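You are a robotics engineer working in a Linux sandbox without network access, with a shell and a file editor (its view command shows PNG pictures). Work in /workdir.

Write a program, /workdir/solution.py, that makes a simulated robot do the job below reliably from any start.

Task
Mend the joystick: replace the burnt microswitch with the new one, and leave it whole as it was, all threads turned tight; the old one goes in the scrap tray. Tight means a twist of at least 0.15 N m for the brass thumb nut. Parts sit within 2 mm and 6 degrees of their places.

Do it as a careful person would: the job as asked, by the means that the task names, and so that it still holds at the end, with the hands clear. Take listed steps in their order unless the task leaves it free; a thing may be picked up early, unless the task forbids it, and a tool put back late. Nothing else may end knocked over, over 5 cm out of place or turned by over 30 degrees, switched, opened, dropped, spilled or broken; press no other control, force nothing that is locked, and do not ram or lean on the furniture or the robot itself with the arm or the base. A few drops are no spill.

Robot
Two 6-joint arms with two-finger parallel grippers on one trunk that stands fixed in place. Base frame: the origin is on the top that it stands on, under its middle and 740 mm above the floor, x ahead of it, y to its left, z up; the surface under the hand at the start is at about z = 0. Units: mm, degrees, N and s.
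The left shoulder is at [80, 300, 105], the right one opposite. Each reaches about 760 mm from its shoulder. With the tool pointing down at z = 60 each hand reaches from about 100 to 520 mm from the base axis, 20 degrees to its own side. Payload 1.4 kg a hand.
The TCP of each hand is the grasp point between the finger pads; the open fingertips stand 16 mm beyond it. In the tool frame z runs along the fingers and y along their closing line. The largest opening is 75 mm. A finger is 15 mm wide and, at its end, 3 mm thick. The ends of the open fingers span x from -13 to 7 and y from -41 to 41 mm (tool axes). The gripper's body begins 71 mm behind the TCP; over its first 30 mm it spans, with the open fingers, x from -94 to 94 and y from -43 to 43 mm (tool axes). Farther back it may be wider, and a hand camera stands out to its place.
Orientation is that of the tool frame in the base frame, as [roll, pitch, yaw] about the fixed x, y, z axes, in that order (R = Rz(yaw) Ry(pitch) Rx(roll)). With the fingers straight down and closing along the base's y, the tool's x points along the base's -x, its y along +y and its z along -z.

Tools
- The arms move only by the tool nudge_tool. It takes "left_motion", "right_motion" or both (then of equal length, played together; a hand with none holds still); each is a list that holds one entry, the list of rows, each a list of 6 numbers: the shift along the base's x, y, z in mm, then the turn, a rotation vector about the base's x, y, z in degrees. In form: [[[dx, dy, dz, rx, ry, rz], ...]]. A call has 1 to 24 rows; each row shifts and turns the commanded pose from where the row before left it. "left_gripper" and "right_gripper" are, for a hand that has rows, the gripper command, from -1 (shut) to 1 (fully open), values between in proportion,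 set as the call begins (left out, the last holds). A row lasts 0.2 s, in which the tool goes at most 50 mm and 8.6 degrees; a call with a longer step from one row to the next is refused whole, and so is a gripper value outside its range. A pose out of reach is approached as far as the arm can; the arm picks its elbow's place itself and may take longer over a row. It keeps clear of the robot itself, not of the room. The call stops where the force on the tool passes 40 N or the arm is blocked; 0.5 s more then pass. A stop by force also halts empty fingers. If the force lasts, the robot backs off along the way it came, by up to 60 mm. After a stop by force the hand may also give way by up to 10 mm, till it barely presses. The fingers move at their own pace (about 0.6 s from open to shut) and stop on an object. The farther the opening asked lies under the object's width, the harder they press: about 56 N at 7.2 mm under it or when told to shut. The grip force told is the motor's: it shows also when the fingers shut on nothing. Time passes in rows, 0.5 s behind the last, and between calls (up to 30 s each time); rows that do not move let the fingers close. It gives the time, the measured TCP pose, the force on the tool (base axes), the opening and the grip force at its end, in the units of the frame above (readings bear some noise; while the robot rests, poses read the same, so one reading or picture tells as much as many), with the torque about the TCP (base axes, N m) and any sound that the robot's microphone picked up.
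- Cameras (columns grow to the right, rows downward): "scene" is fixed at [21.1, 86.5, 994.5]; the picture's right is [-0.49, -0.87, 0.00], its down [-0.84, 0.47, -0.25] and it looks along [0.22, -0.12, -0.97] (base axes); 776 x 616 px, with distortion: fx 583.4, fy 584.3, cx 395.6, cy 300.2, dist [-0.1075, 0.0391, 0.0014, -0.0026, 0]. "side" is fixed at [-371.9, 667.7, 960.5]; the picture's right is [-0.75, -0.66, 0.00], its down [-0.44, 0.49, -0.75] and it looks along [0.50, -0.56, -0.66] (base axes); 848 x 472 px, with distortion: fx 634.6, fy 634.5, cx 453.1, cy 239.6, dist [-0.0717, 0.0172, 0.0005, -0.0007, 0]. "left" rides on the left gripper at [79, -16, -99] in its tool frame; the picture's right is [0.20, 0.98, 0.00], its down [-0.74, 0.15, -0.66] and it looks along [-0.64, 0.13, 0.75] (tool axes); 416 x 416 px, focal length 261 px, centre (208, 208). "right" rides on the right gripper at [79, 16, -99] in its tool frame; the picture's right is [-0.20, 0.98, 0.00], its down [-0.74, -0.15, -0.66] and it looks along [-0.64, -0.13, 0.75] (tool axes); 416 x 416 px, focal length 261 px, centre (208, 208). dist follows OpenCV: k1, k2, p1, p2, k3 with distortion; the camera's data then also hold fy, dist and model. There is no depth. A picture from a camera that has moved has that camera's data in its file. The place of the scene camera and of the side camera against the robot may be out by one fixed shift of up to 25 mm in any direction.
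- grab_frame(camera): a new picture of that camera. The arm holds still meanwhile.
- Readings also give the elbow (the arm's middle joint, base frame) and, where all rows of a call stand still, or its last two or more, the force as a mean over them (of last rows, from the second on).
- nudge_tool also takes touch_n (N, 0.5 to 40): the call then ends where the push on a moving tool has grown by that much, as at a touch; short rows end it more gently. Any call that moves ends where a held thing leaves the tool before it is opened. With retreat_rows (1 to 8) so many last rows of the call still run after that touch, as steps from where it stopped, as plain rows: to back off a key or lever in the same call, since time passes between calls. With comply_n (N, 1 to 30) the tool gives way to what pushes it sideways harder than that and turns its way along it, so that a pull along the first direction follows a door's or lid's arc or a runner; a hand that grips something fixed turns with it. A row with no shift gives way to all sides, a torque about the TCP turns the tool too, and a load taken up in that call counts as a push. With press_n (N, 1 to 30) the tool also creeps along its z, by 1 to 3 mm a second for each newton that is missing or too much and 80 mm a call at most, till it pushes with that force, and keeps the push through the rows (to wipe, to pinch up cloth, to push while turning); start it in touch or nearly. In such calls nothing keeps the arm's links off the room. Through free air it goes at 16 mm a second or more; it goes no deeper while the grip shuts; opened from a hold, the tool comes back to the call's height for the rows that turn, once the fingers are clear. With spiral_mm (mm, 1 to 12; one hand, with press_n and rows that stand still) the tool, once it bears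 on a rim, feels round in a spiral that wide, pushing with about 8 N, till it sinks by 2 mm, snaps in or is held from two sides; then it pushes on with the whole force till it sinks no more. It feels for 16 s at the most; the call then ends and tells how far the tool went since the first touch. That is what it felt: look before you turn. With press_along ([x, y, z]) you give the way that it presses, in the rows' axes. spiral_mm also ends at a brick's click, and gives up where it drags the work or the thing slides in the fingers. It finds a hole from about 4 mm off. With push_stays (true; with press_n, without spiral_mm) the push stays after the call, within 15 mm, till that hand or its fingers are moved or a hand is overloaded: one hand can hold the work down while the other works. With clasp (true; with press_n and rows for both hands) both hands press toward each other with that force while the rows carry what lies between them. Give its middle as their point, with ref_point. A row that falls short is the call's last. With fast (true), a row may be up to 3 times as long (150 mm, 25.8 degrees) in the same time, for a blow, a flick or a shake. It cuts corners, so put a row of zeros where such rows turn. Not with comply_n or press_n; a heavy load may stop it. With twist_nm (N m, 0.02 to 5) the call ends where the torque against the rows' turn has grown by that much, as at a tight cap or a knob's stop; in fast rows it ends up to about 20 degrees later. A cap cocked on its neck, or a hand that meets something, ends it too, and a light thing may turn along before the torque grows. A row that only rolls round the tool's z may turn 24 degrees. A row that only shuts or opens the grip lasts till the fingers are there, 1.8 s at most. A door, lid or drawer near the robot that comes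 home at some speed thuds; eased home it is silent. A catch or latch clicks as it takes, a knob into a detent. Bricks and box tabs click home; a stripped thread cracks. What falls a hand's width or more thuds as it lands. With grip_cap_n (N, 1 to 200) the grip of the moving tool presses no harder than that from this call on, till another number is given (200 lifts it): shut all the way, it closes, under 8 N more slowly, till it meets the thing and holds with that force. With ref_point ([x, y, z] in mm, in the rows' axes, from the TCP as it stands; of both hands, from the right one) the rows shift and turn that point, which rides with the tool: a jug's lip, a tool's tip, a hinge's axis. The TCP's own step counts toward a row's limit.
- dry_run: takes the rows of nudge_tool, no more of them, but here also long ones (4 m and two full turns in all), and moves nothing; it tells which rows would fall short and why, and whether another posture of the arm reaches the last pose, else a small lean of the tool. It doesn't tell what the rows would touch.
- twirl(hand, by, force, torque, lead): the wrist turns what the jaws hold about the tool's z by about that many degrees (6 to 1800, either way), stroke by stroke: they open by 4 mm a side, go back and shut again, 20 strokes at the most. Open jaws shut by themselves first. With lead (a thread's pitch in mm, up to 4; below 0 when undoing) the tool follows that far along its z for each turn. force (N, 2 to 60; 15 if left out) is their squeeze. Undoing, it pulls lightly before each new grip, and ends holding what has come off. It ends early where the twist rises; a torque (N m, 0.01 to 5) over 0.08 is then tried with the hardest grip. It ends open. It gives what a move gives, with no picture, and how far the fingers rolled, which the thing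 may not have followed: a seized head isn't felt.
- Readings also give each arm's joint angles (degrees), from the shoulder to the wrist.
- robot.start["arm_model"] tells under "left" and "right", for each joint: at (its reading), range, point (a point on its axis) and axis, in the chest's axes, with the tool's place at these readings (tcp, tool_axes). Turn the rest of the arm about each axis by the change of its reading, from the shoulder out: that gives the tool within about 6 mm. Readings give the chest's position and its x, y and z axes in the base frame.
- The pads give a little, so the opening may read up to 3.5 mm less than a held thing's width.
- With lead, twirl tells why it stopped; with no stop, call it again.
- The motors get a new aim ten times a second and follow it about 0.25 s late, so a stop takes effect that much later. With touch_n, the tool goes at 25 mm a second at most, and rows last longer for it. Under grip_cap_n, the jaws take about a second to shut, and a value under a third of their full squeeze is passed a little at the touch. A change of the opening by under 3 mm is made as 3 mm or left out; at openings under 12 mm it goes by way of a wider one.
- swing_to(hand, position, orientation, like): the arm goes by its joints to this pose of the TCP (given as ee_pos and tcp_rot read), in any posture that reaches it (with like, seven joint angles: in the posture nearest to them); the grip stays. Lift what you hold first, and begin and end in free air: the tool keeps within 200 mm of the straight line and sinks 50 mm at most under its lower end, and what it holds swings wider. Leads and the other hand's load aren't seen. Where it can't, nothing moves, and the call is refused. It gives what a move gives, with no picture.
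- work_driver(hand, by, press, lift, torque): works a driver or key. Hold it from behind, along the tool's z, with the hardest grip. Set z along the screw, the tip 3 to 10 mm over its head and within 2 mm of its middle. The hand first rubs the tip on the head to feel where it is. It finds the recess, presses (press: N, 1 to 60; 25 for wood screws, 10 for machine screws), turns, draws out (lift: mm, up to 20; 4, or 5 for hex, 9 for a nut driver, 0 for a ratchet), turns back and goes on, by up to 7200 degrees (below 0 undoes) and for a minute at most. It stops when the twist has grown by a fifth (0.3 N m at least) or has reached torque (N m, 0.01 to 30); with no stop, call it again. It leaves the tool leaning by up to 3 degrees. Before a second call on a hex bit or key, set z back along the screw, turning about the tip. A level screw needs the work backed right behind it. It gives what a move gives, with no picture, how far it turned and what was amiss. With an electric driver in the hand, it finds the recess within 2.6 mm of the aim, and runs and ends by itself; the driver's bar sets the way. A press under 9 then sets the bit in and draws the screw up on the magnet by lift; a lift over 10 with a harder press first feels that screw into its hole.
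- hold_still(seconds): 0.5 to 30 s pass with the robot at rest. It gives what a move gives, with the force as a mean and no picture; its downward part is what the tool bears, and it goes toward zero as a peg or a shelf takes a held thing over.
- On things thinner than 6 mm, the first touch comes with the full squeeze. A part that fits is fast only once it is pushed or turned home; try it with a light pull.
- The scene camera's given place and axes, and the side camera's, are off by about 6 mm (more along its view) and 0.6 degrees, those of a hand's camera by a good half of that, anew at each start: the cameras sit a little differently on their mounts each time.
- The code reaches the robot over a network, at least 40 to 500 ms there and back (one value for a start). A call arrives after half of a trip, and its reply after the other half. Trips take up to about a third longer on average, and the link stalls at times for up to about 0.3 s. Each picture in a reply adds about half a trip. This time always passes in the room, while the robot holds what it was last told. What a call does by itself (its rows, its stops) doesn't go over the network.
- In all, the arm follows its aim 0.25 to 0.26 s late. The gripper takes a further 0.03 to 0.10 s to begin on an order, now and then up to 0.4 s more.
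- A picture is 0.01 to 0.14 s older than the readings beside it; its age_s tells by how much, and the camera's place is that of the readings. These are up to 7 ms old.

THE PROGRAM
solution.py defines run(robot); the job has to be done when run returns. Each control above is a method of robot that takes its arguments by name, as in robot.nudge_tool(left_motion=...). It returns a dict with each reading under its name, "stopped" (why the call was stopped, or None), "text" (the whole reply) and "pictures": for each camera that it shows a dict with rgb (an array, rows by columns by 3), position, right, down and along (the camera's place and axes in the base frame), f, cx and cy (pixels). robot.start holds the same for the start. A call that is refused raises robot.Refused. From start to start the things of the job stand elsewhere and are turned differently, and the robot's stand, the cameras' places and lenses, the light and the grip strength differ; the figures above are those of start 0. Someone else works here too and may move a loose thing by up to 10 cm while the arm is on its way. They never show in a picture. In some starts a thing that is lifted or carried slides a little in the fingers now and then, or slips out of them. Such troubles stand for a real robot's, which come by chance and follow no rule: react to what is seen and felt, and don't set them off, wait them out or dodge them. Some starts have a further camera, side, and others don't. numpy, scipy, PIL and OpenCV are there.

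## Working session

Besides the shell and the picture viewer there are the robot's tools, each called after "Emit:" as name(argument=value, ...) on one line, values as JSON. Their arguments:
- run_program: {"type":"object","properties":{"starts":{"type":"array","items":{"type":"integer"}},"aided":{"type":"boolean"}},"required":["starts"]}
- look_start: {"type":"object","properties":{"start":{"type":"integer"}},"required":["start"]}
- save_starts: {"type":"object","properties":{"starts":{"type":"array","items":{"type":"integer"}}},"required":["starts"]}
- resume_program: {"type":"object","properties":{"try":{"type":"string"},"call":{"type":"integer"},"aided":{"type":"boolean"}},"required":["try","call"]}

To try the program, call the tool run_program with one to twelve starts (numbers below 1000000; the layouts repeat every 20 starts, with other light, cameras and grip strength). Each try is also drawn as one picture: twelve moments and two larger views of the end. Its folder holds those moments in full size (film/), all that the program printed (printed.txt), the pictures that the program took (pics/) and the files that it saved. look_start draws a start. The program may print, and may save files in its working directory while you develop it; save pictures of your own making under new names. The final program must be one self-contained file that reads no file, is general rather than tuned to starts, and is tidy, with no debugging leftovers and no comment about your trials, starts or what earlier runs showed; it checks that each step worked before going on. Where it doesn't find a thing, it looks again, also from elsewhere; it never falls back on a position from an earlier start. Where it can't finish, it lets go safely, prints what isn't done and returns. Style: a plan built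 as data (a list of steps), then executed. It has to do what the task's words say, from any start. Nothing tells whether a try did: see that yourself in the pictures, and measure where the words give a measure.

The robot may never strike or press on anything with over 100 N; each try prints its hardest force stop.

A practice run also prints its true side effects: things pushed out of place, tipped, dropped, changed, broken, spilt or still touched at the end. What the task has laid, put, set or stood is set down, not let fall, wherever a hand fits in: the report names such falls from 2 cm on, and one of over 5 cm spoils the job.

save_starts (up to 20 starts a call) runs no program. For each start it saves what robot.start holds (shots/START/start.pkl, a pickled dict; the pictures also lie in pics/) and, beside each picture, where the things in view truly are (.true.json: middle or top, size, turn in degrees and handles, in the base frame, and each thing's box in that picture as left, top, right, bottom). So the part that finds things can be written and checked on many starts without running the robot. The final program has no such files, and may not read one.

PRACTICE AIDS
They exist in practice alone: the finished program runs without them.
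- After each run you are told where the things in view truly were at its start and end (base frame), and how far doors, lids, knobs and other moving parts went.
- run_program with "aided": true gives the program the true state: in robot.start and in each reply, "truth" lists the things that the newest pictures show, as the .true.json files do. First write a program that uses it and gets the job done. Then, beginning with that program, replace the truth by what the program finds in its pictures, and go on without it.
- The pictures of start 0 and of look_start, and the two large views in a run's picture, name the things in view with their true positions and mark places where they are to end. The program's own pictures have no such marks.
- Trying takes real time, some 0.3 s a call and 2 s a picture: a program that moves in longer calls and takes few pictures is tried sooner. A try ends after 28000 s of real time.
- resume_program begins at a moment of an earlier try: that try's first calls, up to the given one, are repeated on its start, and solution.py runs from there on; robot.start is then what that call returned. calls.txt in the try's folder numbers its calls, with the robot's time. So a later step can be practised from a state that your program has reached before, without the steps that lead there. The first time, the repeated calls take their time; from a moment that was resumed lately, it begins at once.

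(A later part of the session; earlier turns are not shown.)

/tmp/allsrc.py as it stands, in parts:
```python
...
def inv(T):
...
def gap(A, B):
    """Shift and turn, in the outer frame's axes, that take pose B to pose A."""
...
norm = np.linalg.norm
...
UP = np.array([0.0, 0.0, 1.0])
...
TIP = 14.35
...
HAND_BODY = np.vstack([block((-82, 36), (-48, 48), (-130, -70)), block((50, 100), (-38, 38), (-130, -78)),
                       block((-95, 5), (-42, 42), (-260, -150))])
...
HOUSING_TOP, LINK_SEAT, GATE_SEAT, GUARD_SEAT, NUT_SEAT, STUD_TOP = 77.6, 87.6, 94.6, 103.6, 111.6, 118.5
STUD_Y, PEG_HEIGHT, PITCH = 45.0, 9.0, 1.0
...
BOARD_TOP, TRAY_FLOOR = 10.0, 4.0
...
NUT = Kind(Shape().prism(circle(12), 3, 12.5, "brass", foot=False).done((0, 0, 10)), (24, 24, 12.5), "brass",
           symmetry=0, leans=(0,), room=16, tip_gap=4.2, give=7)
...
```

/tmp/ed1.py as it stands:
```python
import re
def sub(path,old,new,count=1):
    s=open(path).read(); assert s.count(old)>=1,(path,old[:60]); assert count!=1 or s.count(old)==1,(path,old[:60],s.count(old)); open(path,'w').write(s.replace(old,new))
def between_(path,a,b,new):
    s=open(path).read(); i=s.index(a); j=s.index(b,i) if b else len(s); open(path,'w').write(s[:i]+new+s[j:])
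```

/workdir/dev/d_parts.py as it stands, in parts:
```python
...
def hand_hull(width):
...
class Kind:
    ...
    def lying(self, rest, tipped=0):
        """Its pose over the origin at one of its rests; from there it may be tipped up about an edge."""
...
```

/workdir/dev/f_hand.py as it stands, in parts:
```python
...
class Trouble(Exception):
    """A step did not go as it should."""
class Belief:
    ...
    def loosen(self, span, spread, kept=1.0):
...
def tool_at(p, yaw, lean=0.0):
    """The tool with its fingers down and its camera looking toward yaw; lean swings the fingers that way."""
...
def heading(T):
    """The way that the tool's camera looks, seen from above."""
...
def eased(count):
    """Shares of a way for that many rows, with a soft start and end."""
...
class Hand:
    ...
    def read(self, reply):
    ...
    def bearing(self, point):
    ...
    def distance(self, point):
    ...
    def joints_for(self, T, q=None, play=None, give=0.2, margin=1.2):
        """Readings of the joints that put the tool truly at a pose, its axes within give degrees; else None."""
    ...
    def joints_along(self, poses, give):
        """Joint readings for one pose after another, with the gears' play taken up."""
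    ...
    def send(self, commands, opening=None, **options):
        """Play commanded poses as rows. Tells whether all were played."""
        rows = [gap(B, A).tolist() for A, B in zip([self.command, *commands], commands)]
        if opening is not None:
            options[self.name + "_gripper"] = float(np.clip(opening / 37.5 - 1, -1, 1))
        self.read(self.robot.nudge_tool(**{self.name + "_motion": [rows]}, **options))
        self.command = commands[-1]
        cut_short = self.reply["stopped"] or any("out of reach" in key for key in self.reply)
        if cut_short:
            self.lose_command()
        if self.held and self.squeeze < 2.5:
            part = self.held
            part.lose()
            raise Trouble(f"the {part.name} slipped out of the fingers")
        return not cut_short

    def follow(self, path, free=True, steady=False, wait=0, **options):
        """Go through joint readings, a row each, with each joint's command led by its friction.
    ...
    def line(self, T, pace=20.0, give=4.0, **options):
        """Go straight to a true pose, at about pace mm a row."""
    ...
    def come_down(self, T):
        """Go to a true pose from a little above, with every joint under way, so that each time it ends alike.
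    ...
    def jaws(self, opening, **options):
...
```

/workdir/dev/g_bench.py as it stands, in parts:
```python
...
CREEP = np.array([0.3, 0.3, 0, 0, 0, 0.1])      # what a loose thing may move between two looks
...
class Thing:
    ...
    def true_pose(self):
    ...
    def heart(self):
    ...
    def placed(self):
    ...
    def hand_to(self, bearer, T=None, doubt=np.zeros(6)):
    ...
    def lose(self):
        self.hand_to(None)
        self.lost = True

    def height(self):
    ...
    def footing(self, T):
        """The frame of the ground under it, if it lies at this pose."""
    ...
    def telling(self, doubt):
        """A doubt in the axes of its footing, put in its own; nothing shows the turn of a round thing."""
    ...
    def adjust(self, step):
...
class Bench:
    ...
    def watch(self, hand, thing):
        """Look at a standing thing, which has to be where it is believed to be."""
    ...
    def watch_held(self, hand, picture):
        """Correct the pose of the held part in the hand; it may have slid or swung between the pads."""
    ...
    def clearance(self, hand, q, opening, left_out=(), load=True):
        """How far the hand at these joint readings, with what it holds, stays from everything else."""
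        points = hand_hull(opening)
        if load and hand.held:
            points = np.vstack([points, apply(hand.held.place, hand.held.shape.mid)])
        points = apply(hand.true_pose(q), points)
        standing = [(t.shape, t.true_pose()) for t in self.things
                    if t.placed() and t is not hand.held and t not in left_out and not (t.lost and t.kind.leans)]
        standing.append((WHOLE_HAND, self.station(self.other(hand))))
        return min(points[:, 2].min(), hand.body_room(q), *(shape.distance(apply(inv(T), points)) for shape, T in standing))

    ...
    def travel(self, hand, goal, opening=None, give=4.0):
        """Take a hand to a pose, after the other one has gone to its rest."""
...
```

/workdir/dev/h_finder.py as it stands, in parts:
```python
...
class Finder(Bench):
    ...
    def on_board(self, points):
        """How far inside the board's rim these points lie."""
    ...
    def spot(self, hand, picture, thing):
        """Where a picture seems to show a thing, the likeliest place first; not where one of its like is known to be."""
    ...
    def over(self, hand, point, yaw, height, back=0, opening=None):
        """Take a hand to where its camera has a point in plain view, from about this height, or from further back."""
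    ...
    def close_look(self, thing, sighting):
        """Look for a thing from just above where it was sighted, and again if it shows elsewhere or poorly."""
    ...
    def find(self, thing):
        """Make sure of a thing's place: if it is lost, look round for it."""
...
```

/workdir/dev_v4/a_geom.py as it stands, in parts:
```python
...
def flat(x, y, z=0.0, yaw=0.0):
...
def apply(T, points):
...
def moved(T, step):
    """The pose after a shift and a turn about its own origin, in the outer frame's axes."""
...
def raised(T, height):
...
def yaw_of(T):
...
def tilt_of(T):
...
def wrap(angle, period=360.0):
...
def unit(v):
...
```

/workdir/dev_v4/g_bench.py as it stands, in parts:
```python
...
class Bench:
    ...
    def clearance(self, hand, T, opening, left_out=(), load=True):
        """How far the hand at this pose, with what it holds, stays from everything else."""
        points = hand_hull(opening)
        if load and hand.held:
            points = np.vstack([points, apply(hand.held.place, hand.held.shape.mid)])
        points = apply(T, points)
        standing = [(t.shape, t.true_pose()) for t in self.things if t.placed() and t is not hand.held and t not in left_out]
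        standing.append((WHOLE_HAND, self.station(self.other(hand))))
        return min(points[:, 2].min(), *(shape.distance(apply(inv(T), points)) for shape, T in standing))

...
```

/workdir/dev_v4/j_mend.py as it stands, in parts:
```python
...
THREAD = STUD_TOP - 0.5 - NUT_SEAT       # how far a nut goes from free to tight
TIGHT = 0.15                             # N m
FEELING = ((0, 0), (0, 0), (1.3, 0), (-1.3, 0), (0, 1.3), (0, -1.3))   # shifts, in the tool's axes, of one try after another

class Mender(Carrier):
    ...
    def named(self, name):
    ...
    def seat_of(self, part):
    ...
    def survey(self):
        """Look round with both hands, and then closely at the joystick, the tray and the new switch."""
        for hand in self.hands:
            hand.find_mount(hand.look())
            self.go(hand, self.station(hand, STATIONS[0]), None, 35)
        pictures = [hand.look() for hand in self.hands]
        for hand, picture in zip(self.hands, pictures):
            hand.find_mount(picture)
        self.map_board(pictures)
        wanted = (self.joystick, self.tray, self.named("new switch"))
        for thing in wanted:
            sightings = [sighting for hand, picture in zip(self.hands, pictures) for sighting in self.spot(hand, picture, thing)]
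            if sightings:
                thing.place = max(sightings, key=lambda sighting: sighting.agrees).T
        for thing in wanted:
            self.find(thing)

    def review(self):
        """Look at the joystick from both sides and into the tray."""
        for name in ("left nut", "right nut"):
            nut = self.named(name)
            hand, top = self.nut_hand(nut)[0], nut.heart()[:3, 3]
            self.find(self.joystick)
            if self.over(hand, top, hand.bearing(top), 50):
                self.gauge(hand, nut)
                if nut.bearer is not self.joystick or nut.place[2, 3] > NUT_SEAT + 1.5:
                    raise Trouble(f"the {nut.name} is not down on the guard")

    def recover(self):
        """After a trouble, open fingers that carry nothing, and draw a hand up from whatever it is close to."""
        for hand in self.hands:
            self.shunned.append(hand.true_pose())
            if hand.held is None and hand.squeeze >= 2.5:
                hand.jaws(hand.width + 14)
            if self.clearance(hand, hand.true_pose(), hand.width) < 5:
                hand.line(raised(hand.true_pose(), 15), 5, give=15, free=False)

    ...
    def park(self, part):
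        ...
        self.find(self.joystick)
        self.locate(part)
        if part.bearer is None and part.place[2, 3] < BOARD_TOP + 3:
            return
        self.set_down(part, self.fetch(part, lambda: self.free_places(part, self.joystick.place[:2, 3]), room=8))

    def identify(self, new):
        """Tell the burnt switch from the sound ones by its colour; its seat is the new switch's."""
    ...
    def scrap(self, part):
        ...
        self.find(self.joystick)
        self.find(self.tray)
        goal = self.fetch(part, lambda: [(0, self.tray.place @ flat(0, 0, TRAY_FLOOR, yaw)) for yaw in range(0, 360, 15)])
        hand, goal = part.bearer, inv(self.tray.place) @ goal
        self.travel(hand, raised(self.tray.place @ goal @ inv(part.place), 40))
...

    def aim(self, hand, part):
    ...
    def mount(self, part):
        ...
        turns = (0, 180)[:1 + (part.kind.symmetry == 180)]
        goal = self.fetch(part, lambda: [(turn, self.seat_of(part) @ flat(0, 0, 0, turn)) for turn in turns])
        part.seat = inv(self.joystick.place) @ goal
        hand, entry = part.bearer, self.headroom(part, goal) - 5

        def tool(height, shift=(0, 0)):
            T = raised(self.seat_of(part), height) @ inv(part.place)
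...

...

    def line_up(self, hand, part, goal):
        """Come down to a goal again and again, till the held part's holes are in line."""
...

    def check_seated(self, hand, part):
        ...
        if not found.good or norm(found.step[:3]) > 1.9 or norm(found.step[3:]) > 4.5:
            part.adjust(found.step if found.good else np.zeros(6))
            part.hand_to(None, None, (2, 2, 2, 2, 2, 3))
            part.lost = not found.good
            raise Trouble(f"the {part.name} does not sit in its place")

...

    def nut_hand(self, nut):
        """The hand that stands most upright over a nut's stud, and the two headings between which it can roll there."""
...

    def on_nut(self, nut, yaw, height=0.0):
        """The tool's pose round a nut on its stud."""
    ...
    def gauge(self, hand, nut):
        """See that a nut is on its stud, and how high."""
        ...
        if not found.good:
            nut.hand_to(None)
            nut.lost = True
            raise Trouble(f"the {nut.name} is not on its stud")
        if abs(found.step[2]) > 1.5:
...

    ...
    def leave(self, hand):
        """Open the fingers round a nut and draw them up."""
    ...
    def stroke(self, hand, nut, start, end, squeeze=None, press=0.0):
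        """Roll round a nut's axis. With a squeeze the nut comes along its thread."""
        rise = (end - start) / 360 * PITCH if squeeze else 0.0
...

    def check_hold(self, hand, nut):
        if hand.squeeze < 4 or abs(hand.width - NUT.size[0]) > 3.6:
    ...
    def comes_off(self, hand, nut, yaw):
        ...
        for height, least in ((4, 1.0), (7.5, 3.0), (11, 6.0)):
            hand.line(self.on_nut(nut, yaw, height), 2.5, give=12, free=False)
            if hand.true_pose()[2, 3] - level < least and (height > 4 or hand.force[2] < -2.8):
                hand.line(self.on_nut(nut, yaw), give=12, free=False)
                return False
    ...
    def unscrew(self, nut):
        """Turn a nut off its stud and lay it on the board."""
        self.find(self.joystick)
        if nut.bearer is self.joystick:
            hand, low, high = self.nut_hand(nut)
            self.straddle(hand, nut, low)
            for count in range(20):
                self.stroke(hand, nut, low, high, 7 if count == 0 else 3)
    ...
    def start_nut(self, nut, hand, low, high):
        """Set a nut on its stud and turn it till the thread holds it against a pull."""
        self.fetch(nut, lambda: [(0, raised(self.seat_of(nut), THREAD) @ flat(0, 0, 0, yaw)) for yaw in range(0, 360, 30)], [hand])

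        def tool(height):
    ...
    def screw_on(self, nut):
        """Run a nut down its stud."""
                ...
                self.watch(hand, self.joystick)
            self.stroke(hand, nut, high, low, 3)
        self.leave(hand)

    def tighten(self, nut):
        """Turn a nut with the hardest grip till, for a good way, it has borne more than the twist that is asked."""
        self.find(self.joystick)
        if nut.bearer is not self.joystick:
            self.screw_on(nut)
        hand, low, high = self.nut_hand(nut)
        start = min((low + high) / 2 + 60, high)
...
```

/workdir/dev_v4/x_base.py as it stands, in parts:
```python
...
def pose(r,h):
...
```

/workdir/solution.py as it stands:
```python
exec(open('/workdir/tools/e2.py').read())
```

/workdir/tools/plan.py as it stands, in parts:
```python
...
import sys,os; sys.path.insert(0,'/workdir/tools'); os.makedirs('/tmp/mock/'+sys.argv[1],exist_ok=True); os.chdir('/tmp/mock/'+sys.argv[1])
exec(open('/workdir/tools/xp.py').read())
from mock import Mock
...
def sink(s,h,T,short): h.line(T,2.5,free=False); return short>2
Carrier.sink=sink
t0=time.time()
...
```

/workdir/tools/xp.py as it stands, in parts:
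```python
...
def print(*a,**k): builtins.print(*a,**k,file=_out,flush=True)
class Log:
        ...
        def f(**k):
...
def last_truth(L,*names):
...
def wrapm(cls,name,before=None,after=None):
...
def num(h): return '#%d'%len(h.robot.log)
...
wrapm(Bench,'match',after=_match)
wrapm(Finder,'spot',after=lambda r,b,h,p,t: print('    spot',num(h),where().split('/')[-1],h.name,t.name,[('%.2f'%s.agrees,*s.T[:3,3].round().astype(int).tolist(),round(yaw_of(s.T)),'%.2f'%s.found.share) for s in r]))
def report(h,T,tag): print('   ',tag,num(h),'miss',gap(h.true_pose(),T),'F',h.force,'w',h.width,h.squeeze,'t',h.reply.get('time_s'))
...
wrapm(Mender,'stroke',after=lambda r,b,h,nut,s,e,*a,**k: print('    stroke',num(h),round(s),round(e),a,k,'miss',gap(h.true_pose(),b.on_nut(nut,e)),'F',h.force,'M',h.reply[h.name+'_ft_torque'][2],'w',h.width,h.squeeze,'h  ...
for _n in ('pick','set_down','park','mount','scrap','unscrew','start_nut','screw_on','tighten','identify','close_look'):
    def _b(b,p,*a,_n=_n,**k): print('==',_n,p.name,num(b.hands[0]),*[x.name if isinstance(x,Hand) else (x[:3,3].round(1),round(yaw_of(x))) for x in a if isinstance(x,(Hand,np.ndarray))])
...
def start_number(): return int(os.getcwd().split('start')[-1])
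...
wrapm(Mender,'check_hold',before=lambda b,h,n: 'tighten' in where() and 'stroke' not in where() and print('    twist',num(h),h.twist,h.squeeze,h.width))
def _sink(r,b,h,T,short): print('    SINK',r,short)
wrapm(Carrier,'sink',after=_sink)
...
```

```bash
cd /workdir && cat > /tmp/ed3.py <<'E'
exec(open('/tmp/ed1.py').read())
P='dev/g_bench.py'
sub(P,'''        standing = [(t.shape, t.true_pose()) for t in self.things
                    if t.placed() and t is not hand.held and t not in left_out and not (t.lost and t.kind.leans)]
''','''        standing = [(t.shape, t.true_pose()) for t in self.things if t.placed() and t is not hand.held and t not in left_out]
''')
sub(P,'''        self.hand_to(None)
        self.lost = True
''','''        """It is no longer where it was; it may have fallen straight down."""
        self.hand_to(None, flat(*self.true_pose()[:2, 3], BOARD_TOP) @ self.kind.lying(self.rest))
        self.lost = True
''')
P='dev/j_mend.py'
between_(P,'        for thing in wanted:\n            sightings','    def review','''        sightings = [max((s for hand, picture in zip(self.hands, pictures) for s in self.spot(hand, picture, thing)),
                         key=lambda s: s.agrees, default=None) for thing in wanted]
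        for thing, sighting in zip(wanted, sightings):
            thing.place = sighting and sighting.T
        for thing, sighting in zip(wanted, sightings):
            if not (sighting and self.close_look(thing, sighting)):
                self.find(thing)

''')
between_(P,'        """Look at the joystick from both sides','    def recover','''        """See from both sides that the nuts are down on the guard."""
        for nut in map(self.named, ("left nut", "right nut")):
            self.locate(nut)
            hand, top = self.nut_hand(nut)[0], nut.heart()[:3, 3]
            if nut.bearer is self.joystick and self.over(hand, top, hand.bearing(top), 50):
                self.gauge(hand, nut)
            if nut.bearer is not self.joystick or nut.place[2, 3] > NUT_SEAT + 1.5:
                self.tighten(nut)
                raise Trouble(f"the {nut.name} was not down on the guard")

''')
sub(P,'self.clearance(hand, hand.true_pose(), hand.width) < 5','self.clearance(hand, hand.q, hand.width) < 5')
sub(P,'''        if part.bearer is None and part.place[2, 3] < BOARD_TOP + 3:
            return
        self.set_down(part, self.fetch(part, lambda: self.free_places(part, self.joystick.place[:2, 3]), room=8))
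''','''        if part.bearer or part.footing(part.place)[2, 3] > BOARD_TOP + 1.5 or tilt_of(part.footing(part.place)) > 3:
            self.set_down(part, self.fetch(part, lambda: self.free_places(part, self.joystick.place[:2, 3]), room=8))
''')
sub(P,'''        goal = self.fetch(part, lambda: [(0, self.tray.place @ flat(0, 0, TRAY_FLOOR, yaw)) for yaw in range(0, 360, 15)])
''','''        self.locate(part)
        if part.bearer is None and np.all(np.abs(apply(inv(self.tray.place), part.heart()[:3, 3])) < (40, 30, 19)):
            return
        goal = self.fetch(part, lambda: [(0, self.tray.place @ flat(0, 0, TRAY_FLOOR, yaw) @ part.kind.lying(part.rest))
                                         for yaw in range(0, 360, 15)])
''')
sub(P,'''        goal = self.fetch(part, lambda: [(turn, self.seat_of(part) @ flat(0, 0, 0, turn)) for turn in turns])
''','''        self.set_right(part)
        goal = self.fetch(part, lambda: [(turn, self.seat_of(part) @ flat(0, 0, 0, turn)) for turn in turns], plain=True)
''')
between_(P,'        def tool(height, shift=(0, 0)):','    def line_up','''        def tool(height, shift=(0, 0), turn=0):
            T = raised(self.seat_of(part), height) @ flat(0, 0, 0, turn) @ inv(part.place)
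            return moved(T, flat(0, 0, 0, heading(T))[:3, :2] @ shift)

        self.travel(hand, tool(entry + 12))
        self.aim(hand, part)
        for shift in FEELING:
            self.line_up(hand, part, lambda: tool(entry + 3, shift))
            if self.sink(hand, tool(entry - 5.5, shift), 3.5) and self.work_down(hand, tool, entry):
                self.release(hand, self.joystick, self.seat_of(part))
                return self.check_seated(hand, part)
            self.belief.loosen(self.joystick.span, 3 * CREEP)
            hand.line(tool(entry + 9), 4, free=False)
            self.aim(hand, part)
        raise Trouble(f"the {part.name} does not go down on to its seat")

    def work_down(self, hand, tool, entry):
        """Take the held part down its studs or pegs. Where it binds, ease it up and bring it down again with a shake."""
        def height():
            return hand.true_pose()[2, 3] - tool(0)[2, 3]

        for k in range(9):
            went = self.sink(hand, tool(max(height() - 11, -3)), 4)
            if height() < 1.3:
                return True
            if height() > entry - 1.5:
                return False
            if not went:
                top, angles = min(height() + 2.5, entry - 2), 2.4 * k + 1.25 * np.arange(18)
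                poses = [tool(top - 0.45 * row, 1.3 * np.array([np.cos(a), np.sin(a)]), 0.7 * np.sin(0.6 * a))
                         for row, a in enumerate(angles)]
                hand.follow(hand.joints_along([tool(top), *poses], 4), free=False)
        return False

''')
sub(P,'''            part.adjust(found.step if found.good else np.zeros(6))
            part.hand_to(None, None, (2, 2, 2, 2, 2, 3))
            part.lost = not found.good
''','''            part.lose()
''')
sub(P,'''            nut.hand_to(None)
            nut.lost = True
''','''            nut.lose()
''')
sub(P,'''    def nut_hand(self''','''    def locate(self, part):
        """Make sure of a part's place. A nut that is found upright over a stud may be on its thread."""
        lost = part.lost
        super().locate(part)
        if lost and part.kind is NUT:
            miss = gap(part.place, self.seat_of(part))
            if norm(miss[:2]) < 3 and tilt_of(part.place) < 8 and abs(miss[2]) < 12:
                part.hand_to(self.joystick, raised(self.seat_of(part), np.clip(miss[2], 0, THREAD)))

    def nut_hand(self''')
between_(P,'        """Roll round a nut','    def check_hold','''        """Roll round a nut's axis. With a squeeze the nut comes along its thread. Tells whether the hand got round."""
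        rise = (end - start) / 360 * PITCH if squeeze else 0.0
        poses = [self.on_nut(nut, start + (end - start) * s, rise * s - press) for s in eased(int(abs(end - start) / 20) + 1)]
        opening = NUT.size[0] + (-squeeze if squeeze else NUT.room)
        if not hand.follow(hand.joints_along(poses, 10), free=not squeeze, wait=1, opening=opening, fast=True):
            if rise < 0 and nut.place[2, 3] < NUT_SEAT + 2:
                return False
            raise Trouble(f"the hand was stopped in turning the {nut.name}")
        if squeeze:
            self.check_hold(hand, nut)
            nut.place[2, 3] = np.clip(nut.place[2, 3] + rise, NUT_SEAT, NUT_SEAT + THREAD)
        return True

''')
sub(P,'''            hand.line(self.on_nut(nut, yaw, height), 2.5, give=12, free=False)
''','''            hand.line(self.on_nut(nut, yaw, height), 2.5, give=12, free=False)
            self.check_hold(hand, nut)
''')
sub(P,'''        """Turn a nut off its stud and lay it on the board."""
        self.find(self.joystick)
''','''        """Turn a nut off its stud and lay it on the board."""
        self.find(self.joystick)
        self.locate(nut)
''')
sub(P,'''        self.fetch(nut, lambda: [(0, raised(self.seat_of(nut), THREAD) @ flat(0, 0, 0, yaw)) for yaw in range(0, 360, 30)], [hand])
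''','''        self.set_right(nut)
        self.fetch(nut, lambda: [(0, self.seat_of(nut) @ flat(0, 0, THREAD, yaw)) for yaw in range(0, 360, 30)], [hand], plain=True)
''')
sub(P,'''        hand, low, high = self.nut_hand(nut)
        if nut.bearer is self.joystick:
''','''        self.locate(nut)
        hand, low, high = self.nut_hand(nut)
        if nut.bearer is self.joystick:
''')
sub(P,'''            self.stroke(hand, nut, high, low, 3)
        self.leave(hand)''','''            if not self.stroke(hand, nut, high, low, 3):
                break
        self.leave(hand)''')
sub(P,'''        if nut.bearer is not self.joystick:
            self.screw_on(nut)
''','''        if nut.bearer is not self.joystick or nut.place[2, 3] > NUT_SEAT + 2:
            self.screw_on(nut)
''')
sub(P,'FEELING = ((0, 0), (0, 0), (1.3, 0), (-1.3, 0), (0, 1.3), (0, -1.3))','FEELING = ((0, 0), (0, 0), (0, 1.3), (0, -1.3), (1.3, 0), (-1.3, 0))')
E
python /tmp/ed3.py
cat > dev/i_carry.py <<'E'
# ---------------------------------------------------------------- picking up and setting down

SQUEEZE = 3.5      # by which the jaws are told to shut further than the part lets them


@dataclass
class Grip:
    T: np.ndarray      # the tool's pose in the part's frame
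    widths: tuple      # what the part may measure between the pads, the most first
    opening: float
    cost: float = 0.0


def grips(part, awkward):
    """The plain ways to hold a part; or the awkward ones, for tight spots and for turning it over."""
    kind, ground = part.kind, part.kind.lying(part.rest)
    sides = {-90: 0, 90: 60 * (kind.symmetry == 360)} if kind.symmetry else dict.fromkeys(range(0, 360, 30), 0)
    sides.update({0: 500, 180: 500} if kind.across else {})
    leans = (10, 25, -10, -25, 40, -40) if awkward else kind.leans
    shifts = (0, 40, -40) if awkward and kind.large else (0,)
    rooms = (kind.room, 6) if awkward else (kind.room,)
    tip_gap = max(2.4, part.height() / 2 - 4) if part.rest else kind.tip_gap
    for (rank, lean), (side, cost), shift, room in product(enumerate(leans), sides.items(), shifts, rooms):
        closing = ground @ flat(0, 0, 0, side)[:, 1]
        if abs(closing[2]) < 0.1:
            T = tool_at((0, 0, 0), np.degrees(np.arctan2(closing[1], closing[0])) - 90, lean)
            T = moved(T, (0, shift, tip_gap + 5.7 * abs(np.sin(np.radians(lean)))) - apply(T, (0, 0, TIP)))
            widths = kind.across if kind.across and side % 180 == 0 else kind.size[:1]
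            yield Grip(inv(ground) @ T, widths, widths[0] + room, cost + 40 * rank + abs(shift) + 20 * (kind.room - room))


def strain(hand, tool):
    """What speaks against a pose of the tool: a long or very short reach, a wrist rolled far round, a sideways slant."""
    if apply(tool, HAND_BODY)[:, 2].min() < BOARD_TOP + 8:
        return np.inf
    reach, roll = hand.distance(tool[:3, 3]), abs(wrap(heading(tool) - hand.bearing(tool[:3, 3])))
    return ((1.4 if tool[2, 3] > 80 else 0.6) * max(reach - 290, 0) + max(190 - reach, 0)
            + 0.1 * roll + max(roll - 95, 0) + 1000 * abs(tool[2, 1]))


class Carrier(Finder):
    """Takes parts from place to place."""

    def __init__(self, robot):
        super().__init__(robot)
        self.shunned = []   # poses of the tools at which something went wrong

    def headroom(self, part, T):
        """How far a part has to go straight up from this pose to be free."""
        x, y, z = (inv(self.joystick.true_pose()) @ T)[:3, 3]
        if max(abs(x), abs(y)) < 60 and z > HOUSING_TOP - 5:
            slant = max(part.kind.size) / 2 * np.sin(np.radians(tilt_of(T)))
            return 5 + slant + (PEG_HEIGHT if part.kind.symmetry == 360 else max(STUD_TOP - z, 0))
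        return 20.0

    def effort(self, hand, part, T, grip, room):
        """What speaks against a hand coming down with a grip on a part at this pose, that far from other things."""
        tool = T @ grip.T
        cost = strain(hand, tool)
        low = hand.joints_for(tool, give=part.kind.give, margin=3) if cost < np.inf else None
        high = None if low is None else hand.joints_for(raised(tool, self.headroom(part, T)), low, give=part.kind.give + 1)
        if high is None or self.board.shape.distance(apply(inv(self.board.place) @ tool, hand_hull(grip.opening))) < 0.5:
            return np.inf
        low, high = (self.clearance(hand, q, grip.opening, [part, self.board], load=False) for q in (low, high))
        if min(low, high) < room:
            return np.inf
        shunned = sum(norm(gap(U, tool)[:3]) < 50 and norm(gap(U, tool)[3:]) < 7 for U in self.shunned)
        return cost + 8 * max(14 - high, 0) + 50 * shunned

    def way(self, part, goals, hands=None, room=0.8, start=None, awkward=False):
        """The best hand, grip and goal for taking a part to one of some goals (cost, pose); else None."""
        if start is None and isinstance(part.bearer, Hand):
            grip = Grip(inv(part.place), (), part.bearer.width + part.kind.room)
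            holds = [(0, part.bearer, grip)] * (part.bearer in (hands or self.hands))
        else:
            start = part.true_pose() if start is None else start
            holds = [(grip.cost + self.effort(hand, part, start, grip, 0.8), hand, grip)
                     for hand in hands or self.hands for grip in grips(part, awkward)]
        holds, goals = [hold for hold in holds if hold[0] < np.inf], iter(goals)
        while holds and (batch := list(islice(goals, 32))):
            offers = [(a + b + strain(hand, T @ grip.T), hand, grip, T) for a, hand, grip in holds for b, T in batch]
            best = (np.inf, None)
            for cost, hand, grip, T in sorted(offers, key=lambda offer: offer[0])[:150]:
                if cost < best[0]:
                    cost += self.effort(hand, part, T, grip, room) - strain(hand, T @ grip.T)
                    best = min(best, (cost, (hand, grip, T)), key=lambda offer: offer[0])
            if best[1]:
                return best[1]
        return None

    def free_places(self, part, near, poses=None):
        """Where on the board a part would lie well apart from all else: (cost, pose), the nearest first.

        The poses, over such a place, are for one that is not to lie as it does now.
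        """
        sx, sy, _ = np.array(self.board.kind.size) / 2
        cells = apply(self.board.place, [(x, y, BOARD_TOP) for x in np.arange(-sx, sx, 12) for y in np.arange(-sy, sy, 15)])
        others = [t for t in self.things if t.placed() and t.bearer is None and t not in (part, self.board, self.beyond)]
        spread = np.linspace(-0.5, 0.5, 7)
        footprint = np.array([(x, y, 0.5) for x in spread for y in spread]) * part.kind.size
        for p in cells[np.argsort(norm(cells[:, :2] - near[:2], axis=1))]:
            for yaw in range(0, 180, 45):
                T = flat(*p, yaw_of(self.board.place) + yaw)
                points = apply(T, footprint)
                if self.on_board(points).min() > 10 and all(
                        t.shape.distance(apply(inv(t.true_pose()), points)) > (29 if t.kind.leans and not t.kind.large else 14)
                        for t in others):
                    for turn, U in product((0, 180), poses or [part.kind.lying(part.rest)]):
                        yield norm(p[:2] - near[:2]), T @ flat(0, 0, 0, turn) @ U

    def open_spot(self, part):
        """A point on the board near a part, that both hands reach well."""
        return np.array([self.board.place[0, 3] - 60, np.clip(part.true_pose()[1, 3], -60, 60)])

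    def fetch(self, part, goals, hands=None, room=0.8, plain=False):
        """Get a part into a hand that can take it to one of the goals, if need be by way of the board."""
        def best(start=None):
            ways = (self.way(part, islice(goals(), 3000), hands, room, start, awkward) for awkward in (False, True)[:2 - plain])
            return next(filter(None, ways), None)

        self.locate(part)
        way = best()
        if way is None:
            for awkward in (False, True):
                halts = (halt for halt in islice(self.free_places(part, self.open_spot(part)), 0, 1500, 3) if best(halt[1]))
                relay = self.way(part, halts, room=8, awkward=awkward)
                if relay:
                    self.pick(part, *relay[:2])
                    self.set_down(part, relay[2])
                    return self.fetch(part, goals, hands, room, plain)
            raise Trouble(f"no hand can take the {part.name} to its place")
        self.pick(part, *way[:2])
        return way[2]

    def locate(self, part):
        self.find(part.base())

    def pick(self, part, hand, grip):
        if part.bearer is hand:
            return
        base = part.base()
        self.travel(hand, raised(part.true_pose() @ grip.T, part.height() + 12), grip.opening, give=10)
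        self.watch(hand, base)
        self.reach_round(hand, base, lambda: part.true_pose() @ grip.T, part.height())
        self.clasp(hand, part, grip)
        hand.line(raised(hand.true_pose(), self.headroom(part, part.true_pose())), 3.5, give=10, free=False)
        if not self.watch_held(hand, hand.look()):
            print(f"The {part.name} does not show clearly in the hand.")

    def reach_round(self, hand, thing, goal, height):
        """Bring the open fingers down round something of that height, to a goal that goes by a thing's place."""
        hand.come_down(raised(goal(), height + 1))
        for look in (True, True, False, False, False):
            hand.come_down(goal())
            if look:
                self.watch(hand, thing)
            miss = gap(goal(), hand.true_pose())
            if norm(miss[:2]) < 1.2 and abs(miss[2]) < 0.8:
                return

    def clasp(self, hand, part, grip):
        """Shut the jaws on a part; they bring it into their middle."""
        for width in grip.widths:
            hand.jaws(width - SQUEEZE)
            if hand.squeeze >= 4:
                break
        if hand.squeeze < 4 or hand.width > grip.widths[0] + 2:
            hand.jaws(grip.opening)
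            hand.line(raised(hand.true_pose(), part.height() + 10), 6, give=15, free=False)
            part.base().lost = True
            raise Trouble(f"the fingers missed the {part.name}")
        self.belief.loosen(part.base().span, part.base().telling(2 * CREEP))
        part.hand_to(hand)
        part.place[1, 3] -= apply(part.place, part.shape.heart)[1]

    def sink(self, hand, T, short):
        """Go gently down toward a pose. Tells whether the hand got to within that much of it."""
        hand.line(T, 2.5, free=False, steady=True)
        return hand.true_pose()[2, 3] - T[2, 3] < short

    def release(self, hand, bearer, T, doubt=np.zeros(6)):
        """Let go of the held part, which now lies at this pose, and draw the hand up."""
        part, tool = hand.held, hand.true_pose()
        hand.line(raised(tool, 0.3), free=False)
        part.hand_to(bearer, T, doubt)
        hand.jaws(hand.width + part.kind.room + 1)
        hand.line(raised(tool, part.height() + 12), 5, give=12, free=False)

    def lower(self, hand, T):
        """Bring the held part down on to a level top, to about this pose. Gives the pose that it gets to."""
        part = hand.held
        self.watch_held(hand, hand.look())
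        hand.line(raised(T @ inv(part.place), 4), 6)
        for depth in range(2, 14, 3):
            if not self.sink(hand, raised(T @ inv(part.place), -depth), 1.5):
                break
        return moved(T, gap(part.true_pose(), T) * (1, 1, 0, 0, 0, 1))

    def set_down(self, part, T):
        hand = part.bearer
        self.travel(hand, raised(T @ inv(part.place), 18))
        self.release(hand, None, self.lower(hand, T), (1.5, 1.5, 0.1, 0.1, 0.1, 1.5))
        self.watch(hand, part)

    # --- parts that have fallen over

    def set_right(self, part):
        """Turn a part back on to its underside, a face at a time."""
        step, tipped = (180, 66) if part.kind.large else (90, 10)
        for _ in range(5):
            self.locate(part)
            if not part.rest:
                return
            senses = (1, -1) if part.rest == 180 else (np.sign(part.rest),)
            self.turn_over(part, [(sense * (abs(part.rest) - step), sense * tipped) for sense in senses])
        raise Trouble(f"the {part.name} does not stay upright")

    def turn_over(self, part, ends):
        """Take a part with the tool leaning one way, and put it down with the tool leaning the other way.

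        The ends are the rests that it may go to, each with the angle by which the part is still tipped as it touches down.
        """
        poses = [part.kind.lying(*end) for end in ends]
        goal = self.fetch(part, lambda: self.free_places(part, self.open_spot(part), poses), room=8)
        hand, k = part.bearer, np.argmax([U[2, :3] @ goal[2, :3] for U in poses])
        self.travel(hand, raised(goal @ inv(part.place), 18))
        ground = self.lower(hand, goal) @ inv(poses[k])
        if part.kind.large:
            self.fold_down(hand, ground, ends[k][1])
        part.rest = ends[k][0]
        self.release(hand, None, ground @ part.kind.lying(part.rest))
        part.lost = True

    def fold_down(self, hand, ground, tipped):
        """Lay a plate down that stands on its far end, and let its near end swivel between the fingertips."""
        part, start = hand.held, hand.true_pose()
        tip, axis = apply(inv(part.place), (0, 0, TIP - 2)), ground[:3, 0]
        upright = np.cross(start[:3, 2], -UP)
        poses = []
        for share in eased(20):
            T = pose(turn=unit(upright) * share * (180 - tilt_of(start) - 30)) @ start
            point = apply(ground @ part.kind.lying(0, tipped * (1 - 0.88 * share)), tip) - 3 * UP
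            poses.append(moved(T, point - apply(T, (0, 0, TIP - 2))))
        hand.follow(hand.joints_along(poses, 10), free=False)


E
sed -i 's/tip, axis = apply(inv(part.place), (0, 0, TIP - 2)), ground\[:3, 0\]/tip = apply(inv(part.place), (0, 0, TIP - 2))/' dev/i_carry.py
python - <<'E'
exec(open('/tmp/ed1.py').read())
P='/workdir/tools/xp.py'
sub(P,"for _n in ('pick',","for _n in ('turn_over','pick',")
sub(P,"[('%.2f'%s.agrees,*s.T[:3,3].round().astype(int).tolist(),round(yaw_of(s.T)),'%.2f'%s.found.share) for s in r]","[('%.2f'%s.agrees,*s.T[:3,3].round().astype(int).tolist(),round(yaw_of(s.T)),'%.2f'%s.found.share,int(s.rest),'A%d'%tilt_of(s.T) if s.aslant else '') for s in r[:3]]")
sub(P,"def _sink(","wrapm(Mender,'work_down',after=lambda r,b,h,*a: print('    WORK',r,num(h)))\ndef _sink(")
P='/workdir/tools/plan.py'
sub(P,"Carrier.sink=sink","Carrier.sink=sink; Mender.work_down=lambda s,h,tool,e: h.line(tool(0),free=False) or True")
E
for n in 0 1 3 11; do (OMP_NUM_THREADS=1 python tools/plan.py $n &) ; done; sleep 150
```

```text
11 [248.0, 90.0] ok cpu 30 t 584.8 l.l.l.l.l.lrlllll
0 [248.0, -10.0] ok cpu 32 t 610.4 l.r.l.r.l.rllrlrl
3 [198.0, -10.0] ok cpu 32 t 612.4 l.r.l.r.l.rrlrlrl
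1 [198.0, -60.0] ok cpu 41 t 618.0 r.r.r.r.r.rl.rrrrrr
```

```bash
cd /workdir && python - <<'E'
exec(open('/tmp/ed1.py').read())
P='/workdir/dev/i_carry.py'
sub(P,"self.fold_down(hand, ground, ends[k][1])","self.fold_down(hand, ground, *ends[k])")
sub(P,"def fold_down(self, hand, ground, tipped):","def fold_down(self, hand, ground, rest, tipped):")
sub(P,"part.kind.lying(0, tipped * (1","part.kind.lying(rest, tipped * (1")
E
cat > tools/e3.py <<'E'
exec(open('/workdir/tools/xp.py').read())
def tries(b,f,*a):
    for i in range(3):
        try: return f(*a)
        except Trouble as e: print('Trouble:',e); b.recover()
def turn(b,L,part,ends,key):
    tries(b,b.turn_over,part,ends)
    P,rest=part.place,part.rest
    tries(b,b.find,part)
    print('RESULT',part.name,'expected',rest,P[:3,3].round(),'found',part.rest,part.place[:3,3].round(),part.lost,last_truth(L,key))
    if part.lost or part.rest!=rest: part.rest=rest; part.hand_to(None,P,(2,2,.1,.1,.1,3))
def _run(L):
    b=Mender(L); n=start_number(); b.survey(); kind=n//20%3
    if kind==0:
        s=b.named('new switch')
        for ends in ([(90,-10)],[(180,-10)],[(-90,-10)],[(0,-10)],[(-90,10)],[(180,10)],[(90,10)],[(0,10)]): turn(b,L,s,ends,'microswitch')
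    if kind==1:
        s=b.named('left nut'); tries(b,b.unscrew,s)
        for ends in ([(90,-10)],[(180,-10)],[(-90,-10)],[(0,-10)],[(-90,10)],[(180,10)],[(90,10)],[(0,10)]): turn(b,L,s,ends,'brass')
    if kind==2:
        for k in ('left nut','right nut'): tries(b,b.unscrew,b.named(k))
        g=b.named('dust guard')
        for i in range(3): tries(b,b.park,g); tries(b,b.mount,g)
        for k in ('dust guard','gate plate','link board'): tries(b,b.park,b.named(k))
        for k in ('link board','dust guard'):
            for ends in ([(180,66),(180,-66)],[(0,66),(0,-66)]): turn(b,L,b.named(k),ends,k[:4])
E
echo "exec(open('/workdir/tools/e3.py').read())" > solution.py
```

```text
(no output)
```

Emit:
run_program(starts=[60,29,50], aided=true)

```text
start 60: the program ran to its end; ended at 849 s after 348 calls; force stops 0; side effects: none; picture: runs/020_start60/film.png
truly, at the start (base frame, mm): microswitch middle [195.0, 153.0, 15.0], turned 58.0 degrees; link board middle [248.0, -10.0, 101.0], turned -90.0 degrees; gate plate middle [248.0, -10.0, 109.0], turned -90.0 degrees; dust guard middle [248.0, -10.0, 118.0], turned -90.0 degrees; brass thumb nut middle [248.0, 35.0, 128.0], turned -90.0 degrees; brass thumb nut middle [248.0, -55.0, 128.0], turned -90.0 degrees; burnt microswitch middle [222.0, -10.0, 93.0], turned 90.0 degrees; scrap tray top [240.0, -225.0, 14.0], turned -90.0 degrees; duster middle [299.0, 435.0, 23.0], its own corners [[287.0, 523.0, 25.0], [280.0, 437.0, 5.0], [260.0, 379.0, 10.0], [378.0, 436.0, 6.0]], 19% lying open; scrap tray middle [240.0, -225.0, 21.0], turned -90.0 degrees; rag tub middle [290.0, 435.0, 20.0], turned -90.0 degrees; joystick leaflet middle [581.0, -85.0, 133.0], turned -87.0 degrees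; fuses case middle [667.0, 342.0, 32.0], turned -92.0 degrees; joystick kit board middle [320.0, -10.0, 5.0], turned -90.0 degrees; arcade joystick middle [248.0, -10.0, 70.0], turned -90.0 degrees; springs case middle [660.0, 510.0, 32.0], turned -87.0 degrees
truly, at the end (base frame, mm): microswitch middle [256.0, 110.0, 15.0], turned 0.0 degrees; link board middle [248.0, -10.0, 101.0], turned -90.0 degrees; gate plate middle [248.0, -10.0, 109.0], turned -90.0 degrees; dust guard middle [248.0, -10.0, 118.0], turned -90.0 degrees; brass thumb nut middle [248.0, 35.0, 128.0], turned -90.0 degrees; brass thumb nut middle [248.0, -55.0, 128.0], turned -90.0 degrees; burnt microswitch middle [222.0, -10.0, 93.0], turned 90.0 degrees; scrap tray top [240.0, -225.0, 14.0], turned -90.0 degrees; arcade joystick middle [248.0, -10.0, 70.0], turned -90.0 degrees; joystick kit board middle [320.0, -10.0, 5.0], turned -90.0 degrees; scrap tray middle [240.0, -225.0, 21.0], turned -90.0 degrees; duster middle [299.0, 435.0, 23.0], its own corners [[287.0, 523.0, 25.0], [280.0, 437.0, 5.0], [260.0, 379.0, 10.0], [378.0, 436.0, 6.0]], 19% lying open; rag tub middle [290.0, 435.0, 20.0], turned -90.0 degrees; joystick leaflet middle [581.0, -85.0, 133.0], turned -87.0 degrees

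start 29: the simulator could not run this start; take another

start 50: the program ran to its end; ended at 53 s after 22 calls; force stops 0; side effects: none; picture: runs/020_start50/film.png
truly, at the start (base frame, mm): microswitch middle [279.0, 128.0, 15.0], turned 99.0 degrees; microswitch middle [274.0, -10.0, 93.0], turned -90.0 degrees; link board middle [248.0, -10.0, 101.0], turned -90.0 degrees; gate plate middle [248.0, -10.0, 109.0], turned -90.0 degrees; dust guard middle [248.0, -10.0, 118.0], turned -90.0 degrees; brass thumb nut middle [248.0, 35.0, 128.0], turned -90.0 degrees; brass thumb nut middle [248.0, -55.0, 128.0], turned -90.0 degrees; burnt microswitch middle [222.0, -10.0, 93.0], turned 90.0 degrees; scrap tray top [240.0, -225.0, 14.0], turned -90.0 degrees; duster middle [299.0, 435.0, 23.0], its own corners [[287.0, 523.0, 25.0], [280.0, 437.0, 5.0], [260.0, 379.0, 10.0], [378.0, 436.0, 6.0]], 19% lying open; scrap tray middle [240.0, -225.0, 21.0], turned -90.0 degrees; rag tub middle [290.0, 435.0, 20.0], turned -90.0 degrees; fuses case middle [667.0, 342.0, 32.0], turned -92.0 degrees; joystick leaflet middle [596.0, -49.0, 133.0], turned -90.0 degrees; joystick kit board middle [320.0, -10.0, 5.0], turned -90.0 degrees; arcade joystick middle [248.0, -10.0, 70.0], turned -90.0 degrees
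truly, at the end (base frame, mm): microswitch middle [279.0, 128.0, 15.0], turned 99.0 degrees; microswitch middle [274.0, -10.0, 93.0], turned -90.0 degrees; link board middle [248.0, -10.0, 101.0], turned -90.0 degrees; gate plate middle [248.0, -10.0, 109.0], turned -90.0 degrees; dust guard middle [248.0, -10.0, 118.0], turned -90.0 degrees; brass thumb nut middle [248.0, 35.0, 128.0], turned -90.0 degrees; brass thumb nut middle [248.0, -55.0, 128.0], turned -90.0 degrees; burnt microswitch middle [222.0, -10.0, 93.0], turned 90.0 degrees; scrap tray top [240.0, -225.0, 14.0], turned -90.0 degrees; duster middle [299.0, 435.0, 23.0], its own corners [[287.0, 523.0, 25.0], [280.0, 437.0, 5.0], [260.0, 379.0, 10.0], [378.0, 436.0, 6.0]], 19% lying open; rag tub middle [290.0, 435.0, 20.0], turned -90.0 degrees; scrap tray middle [240.0, -225.0, 21.0], turned -90.0 degrees; arcade joystick middle [248.0, -10.0, 70.0], turned -90.0 degrees; joystick kit board middle [320.0, -10.0, 5.0], turned -90.0 degrees
```

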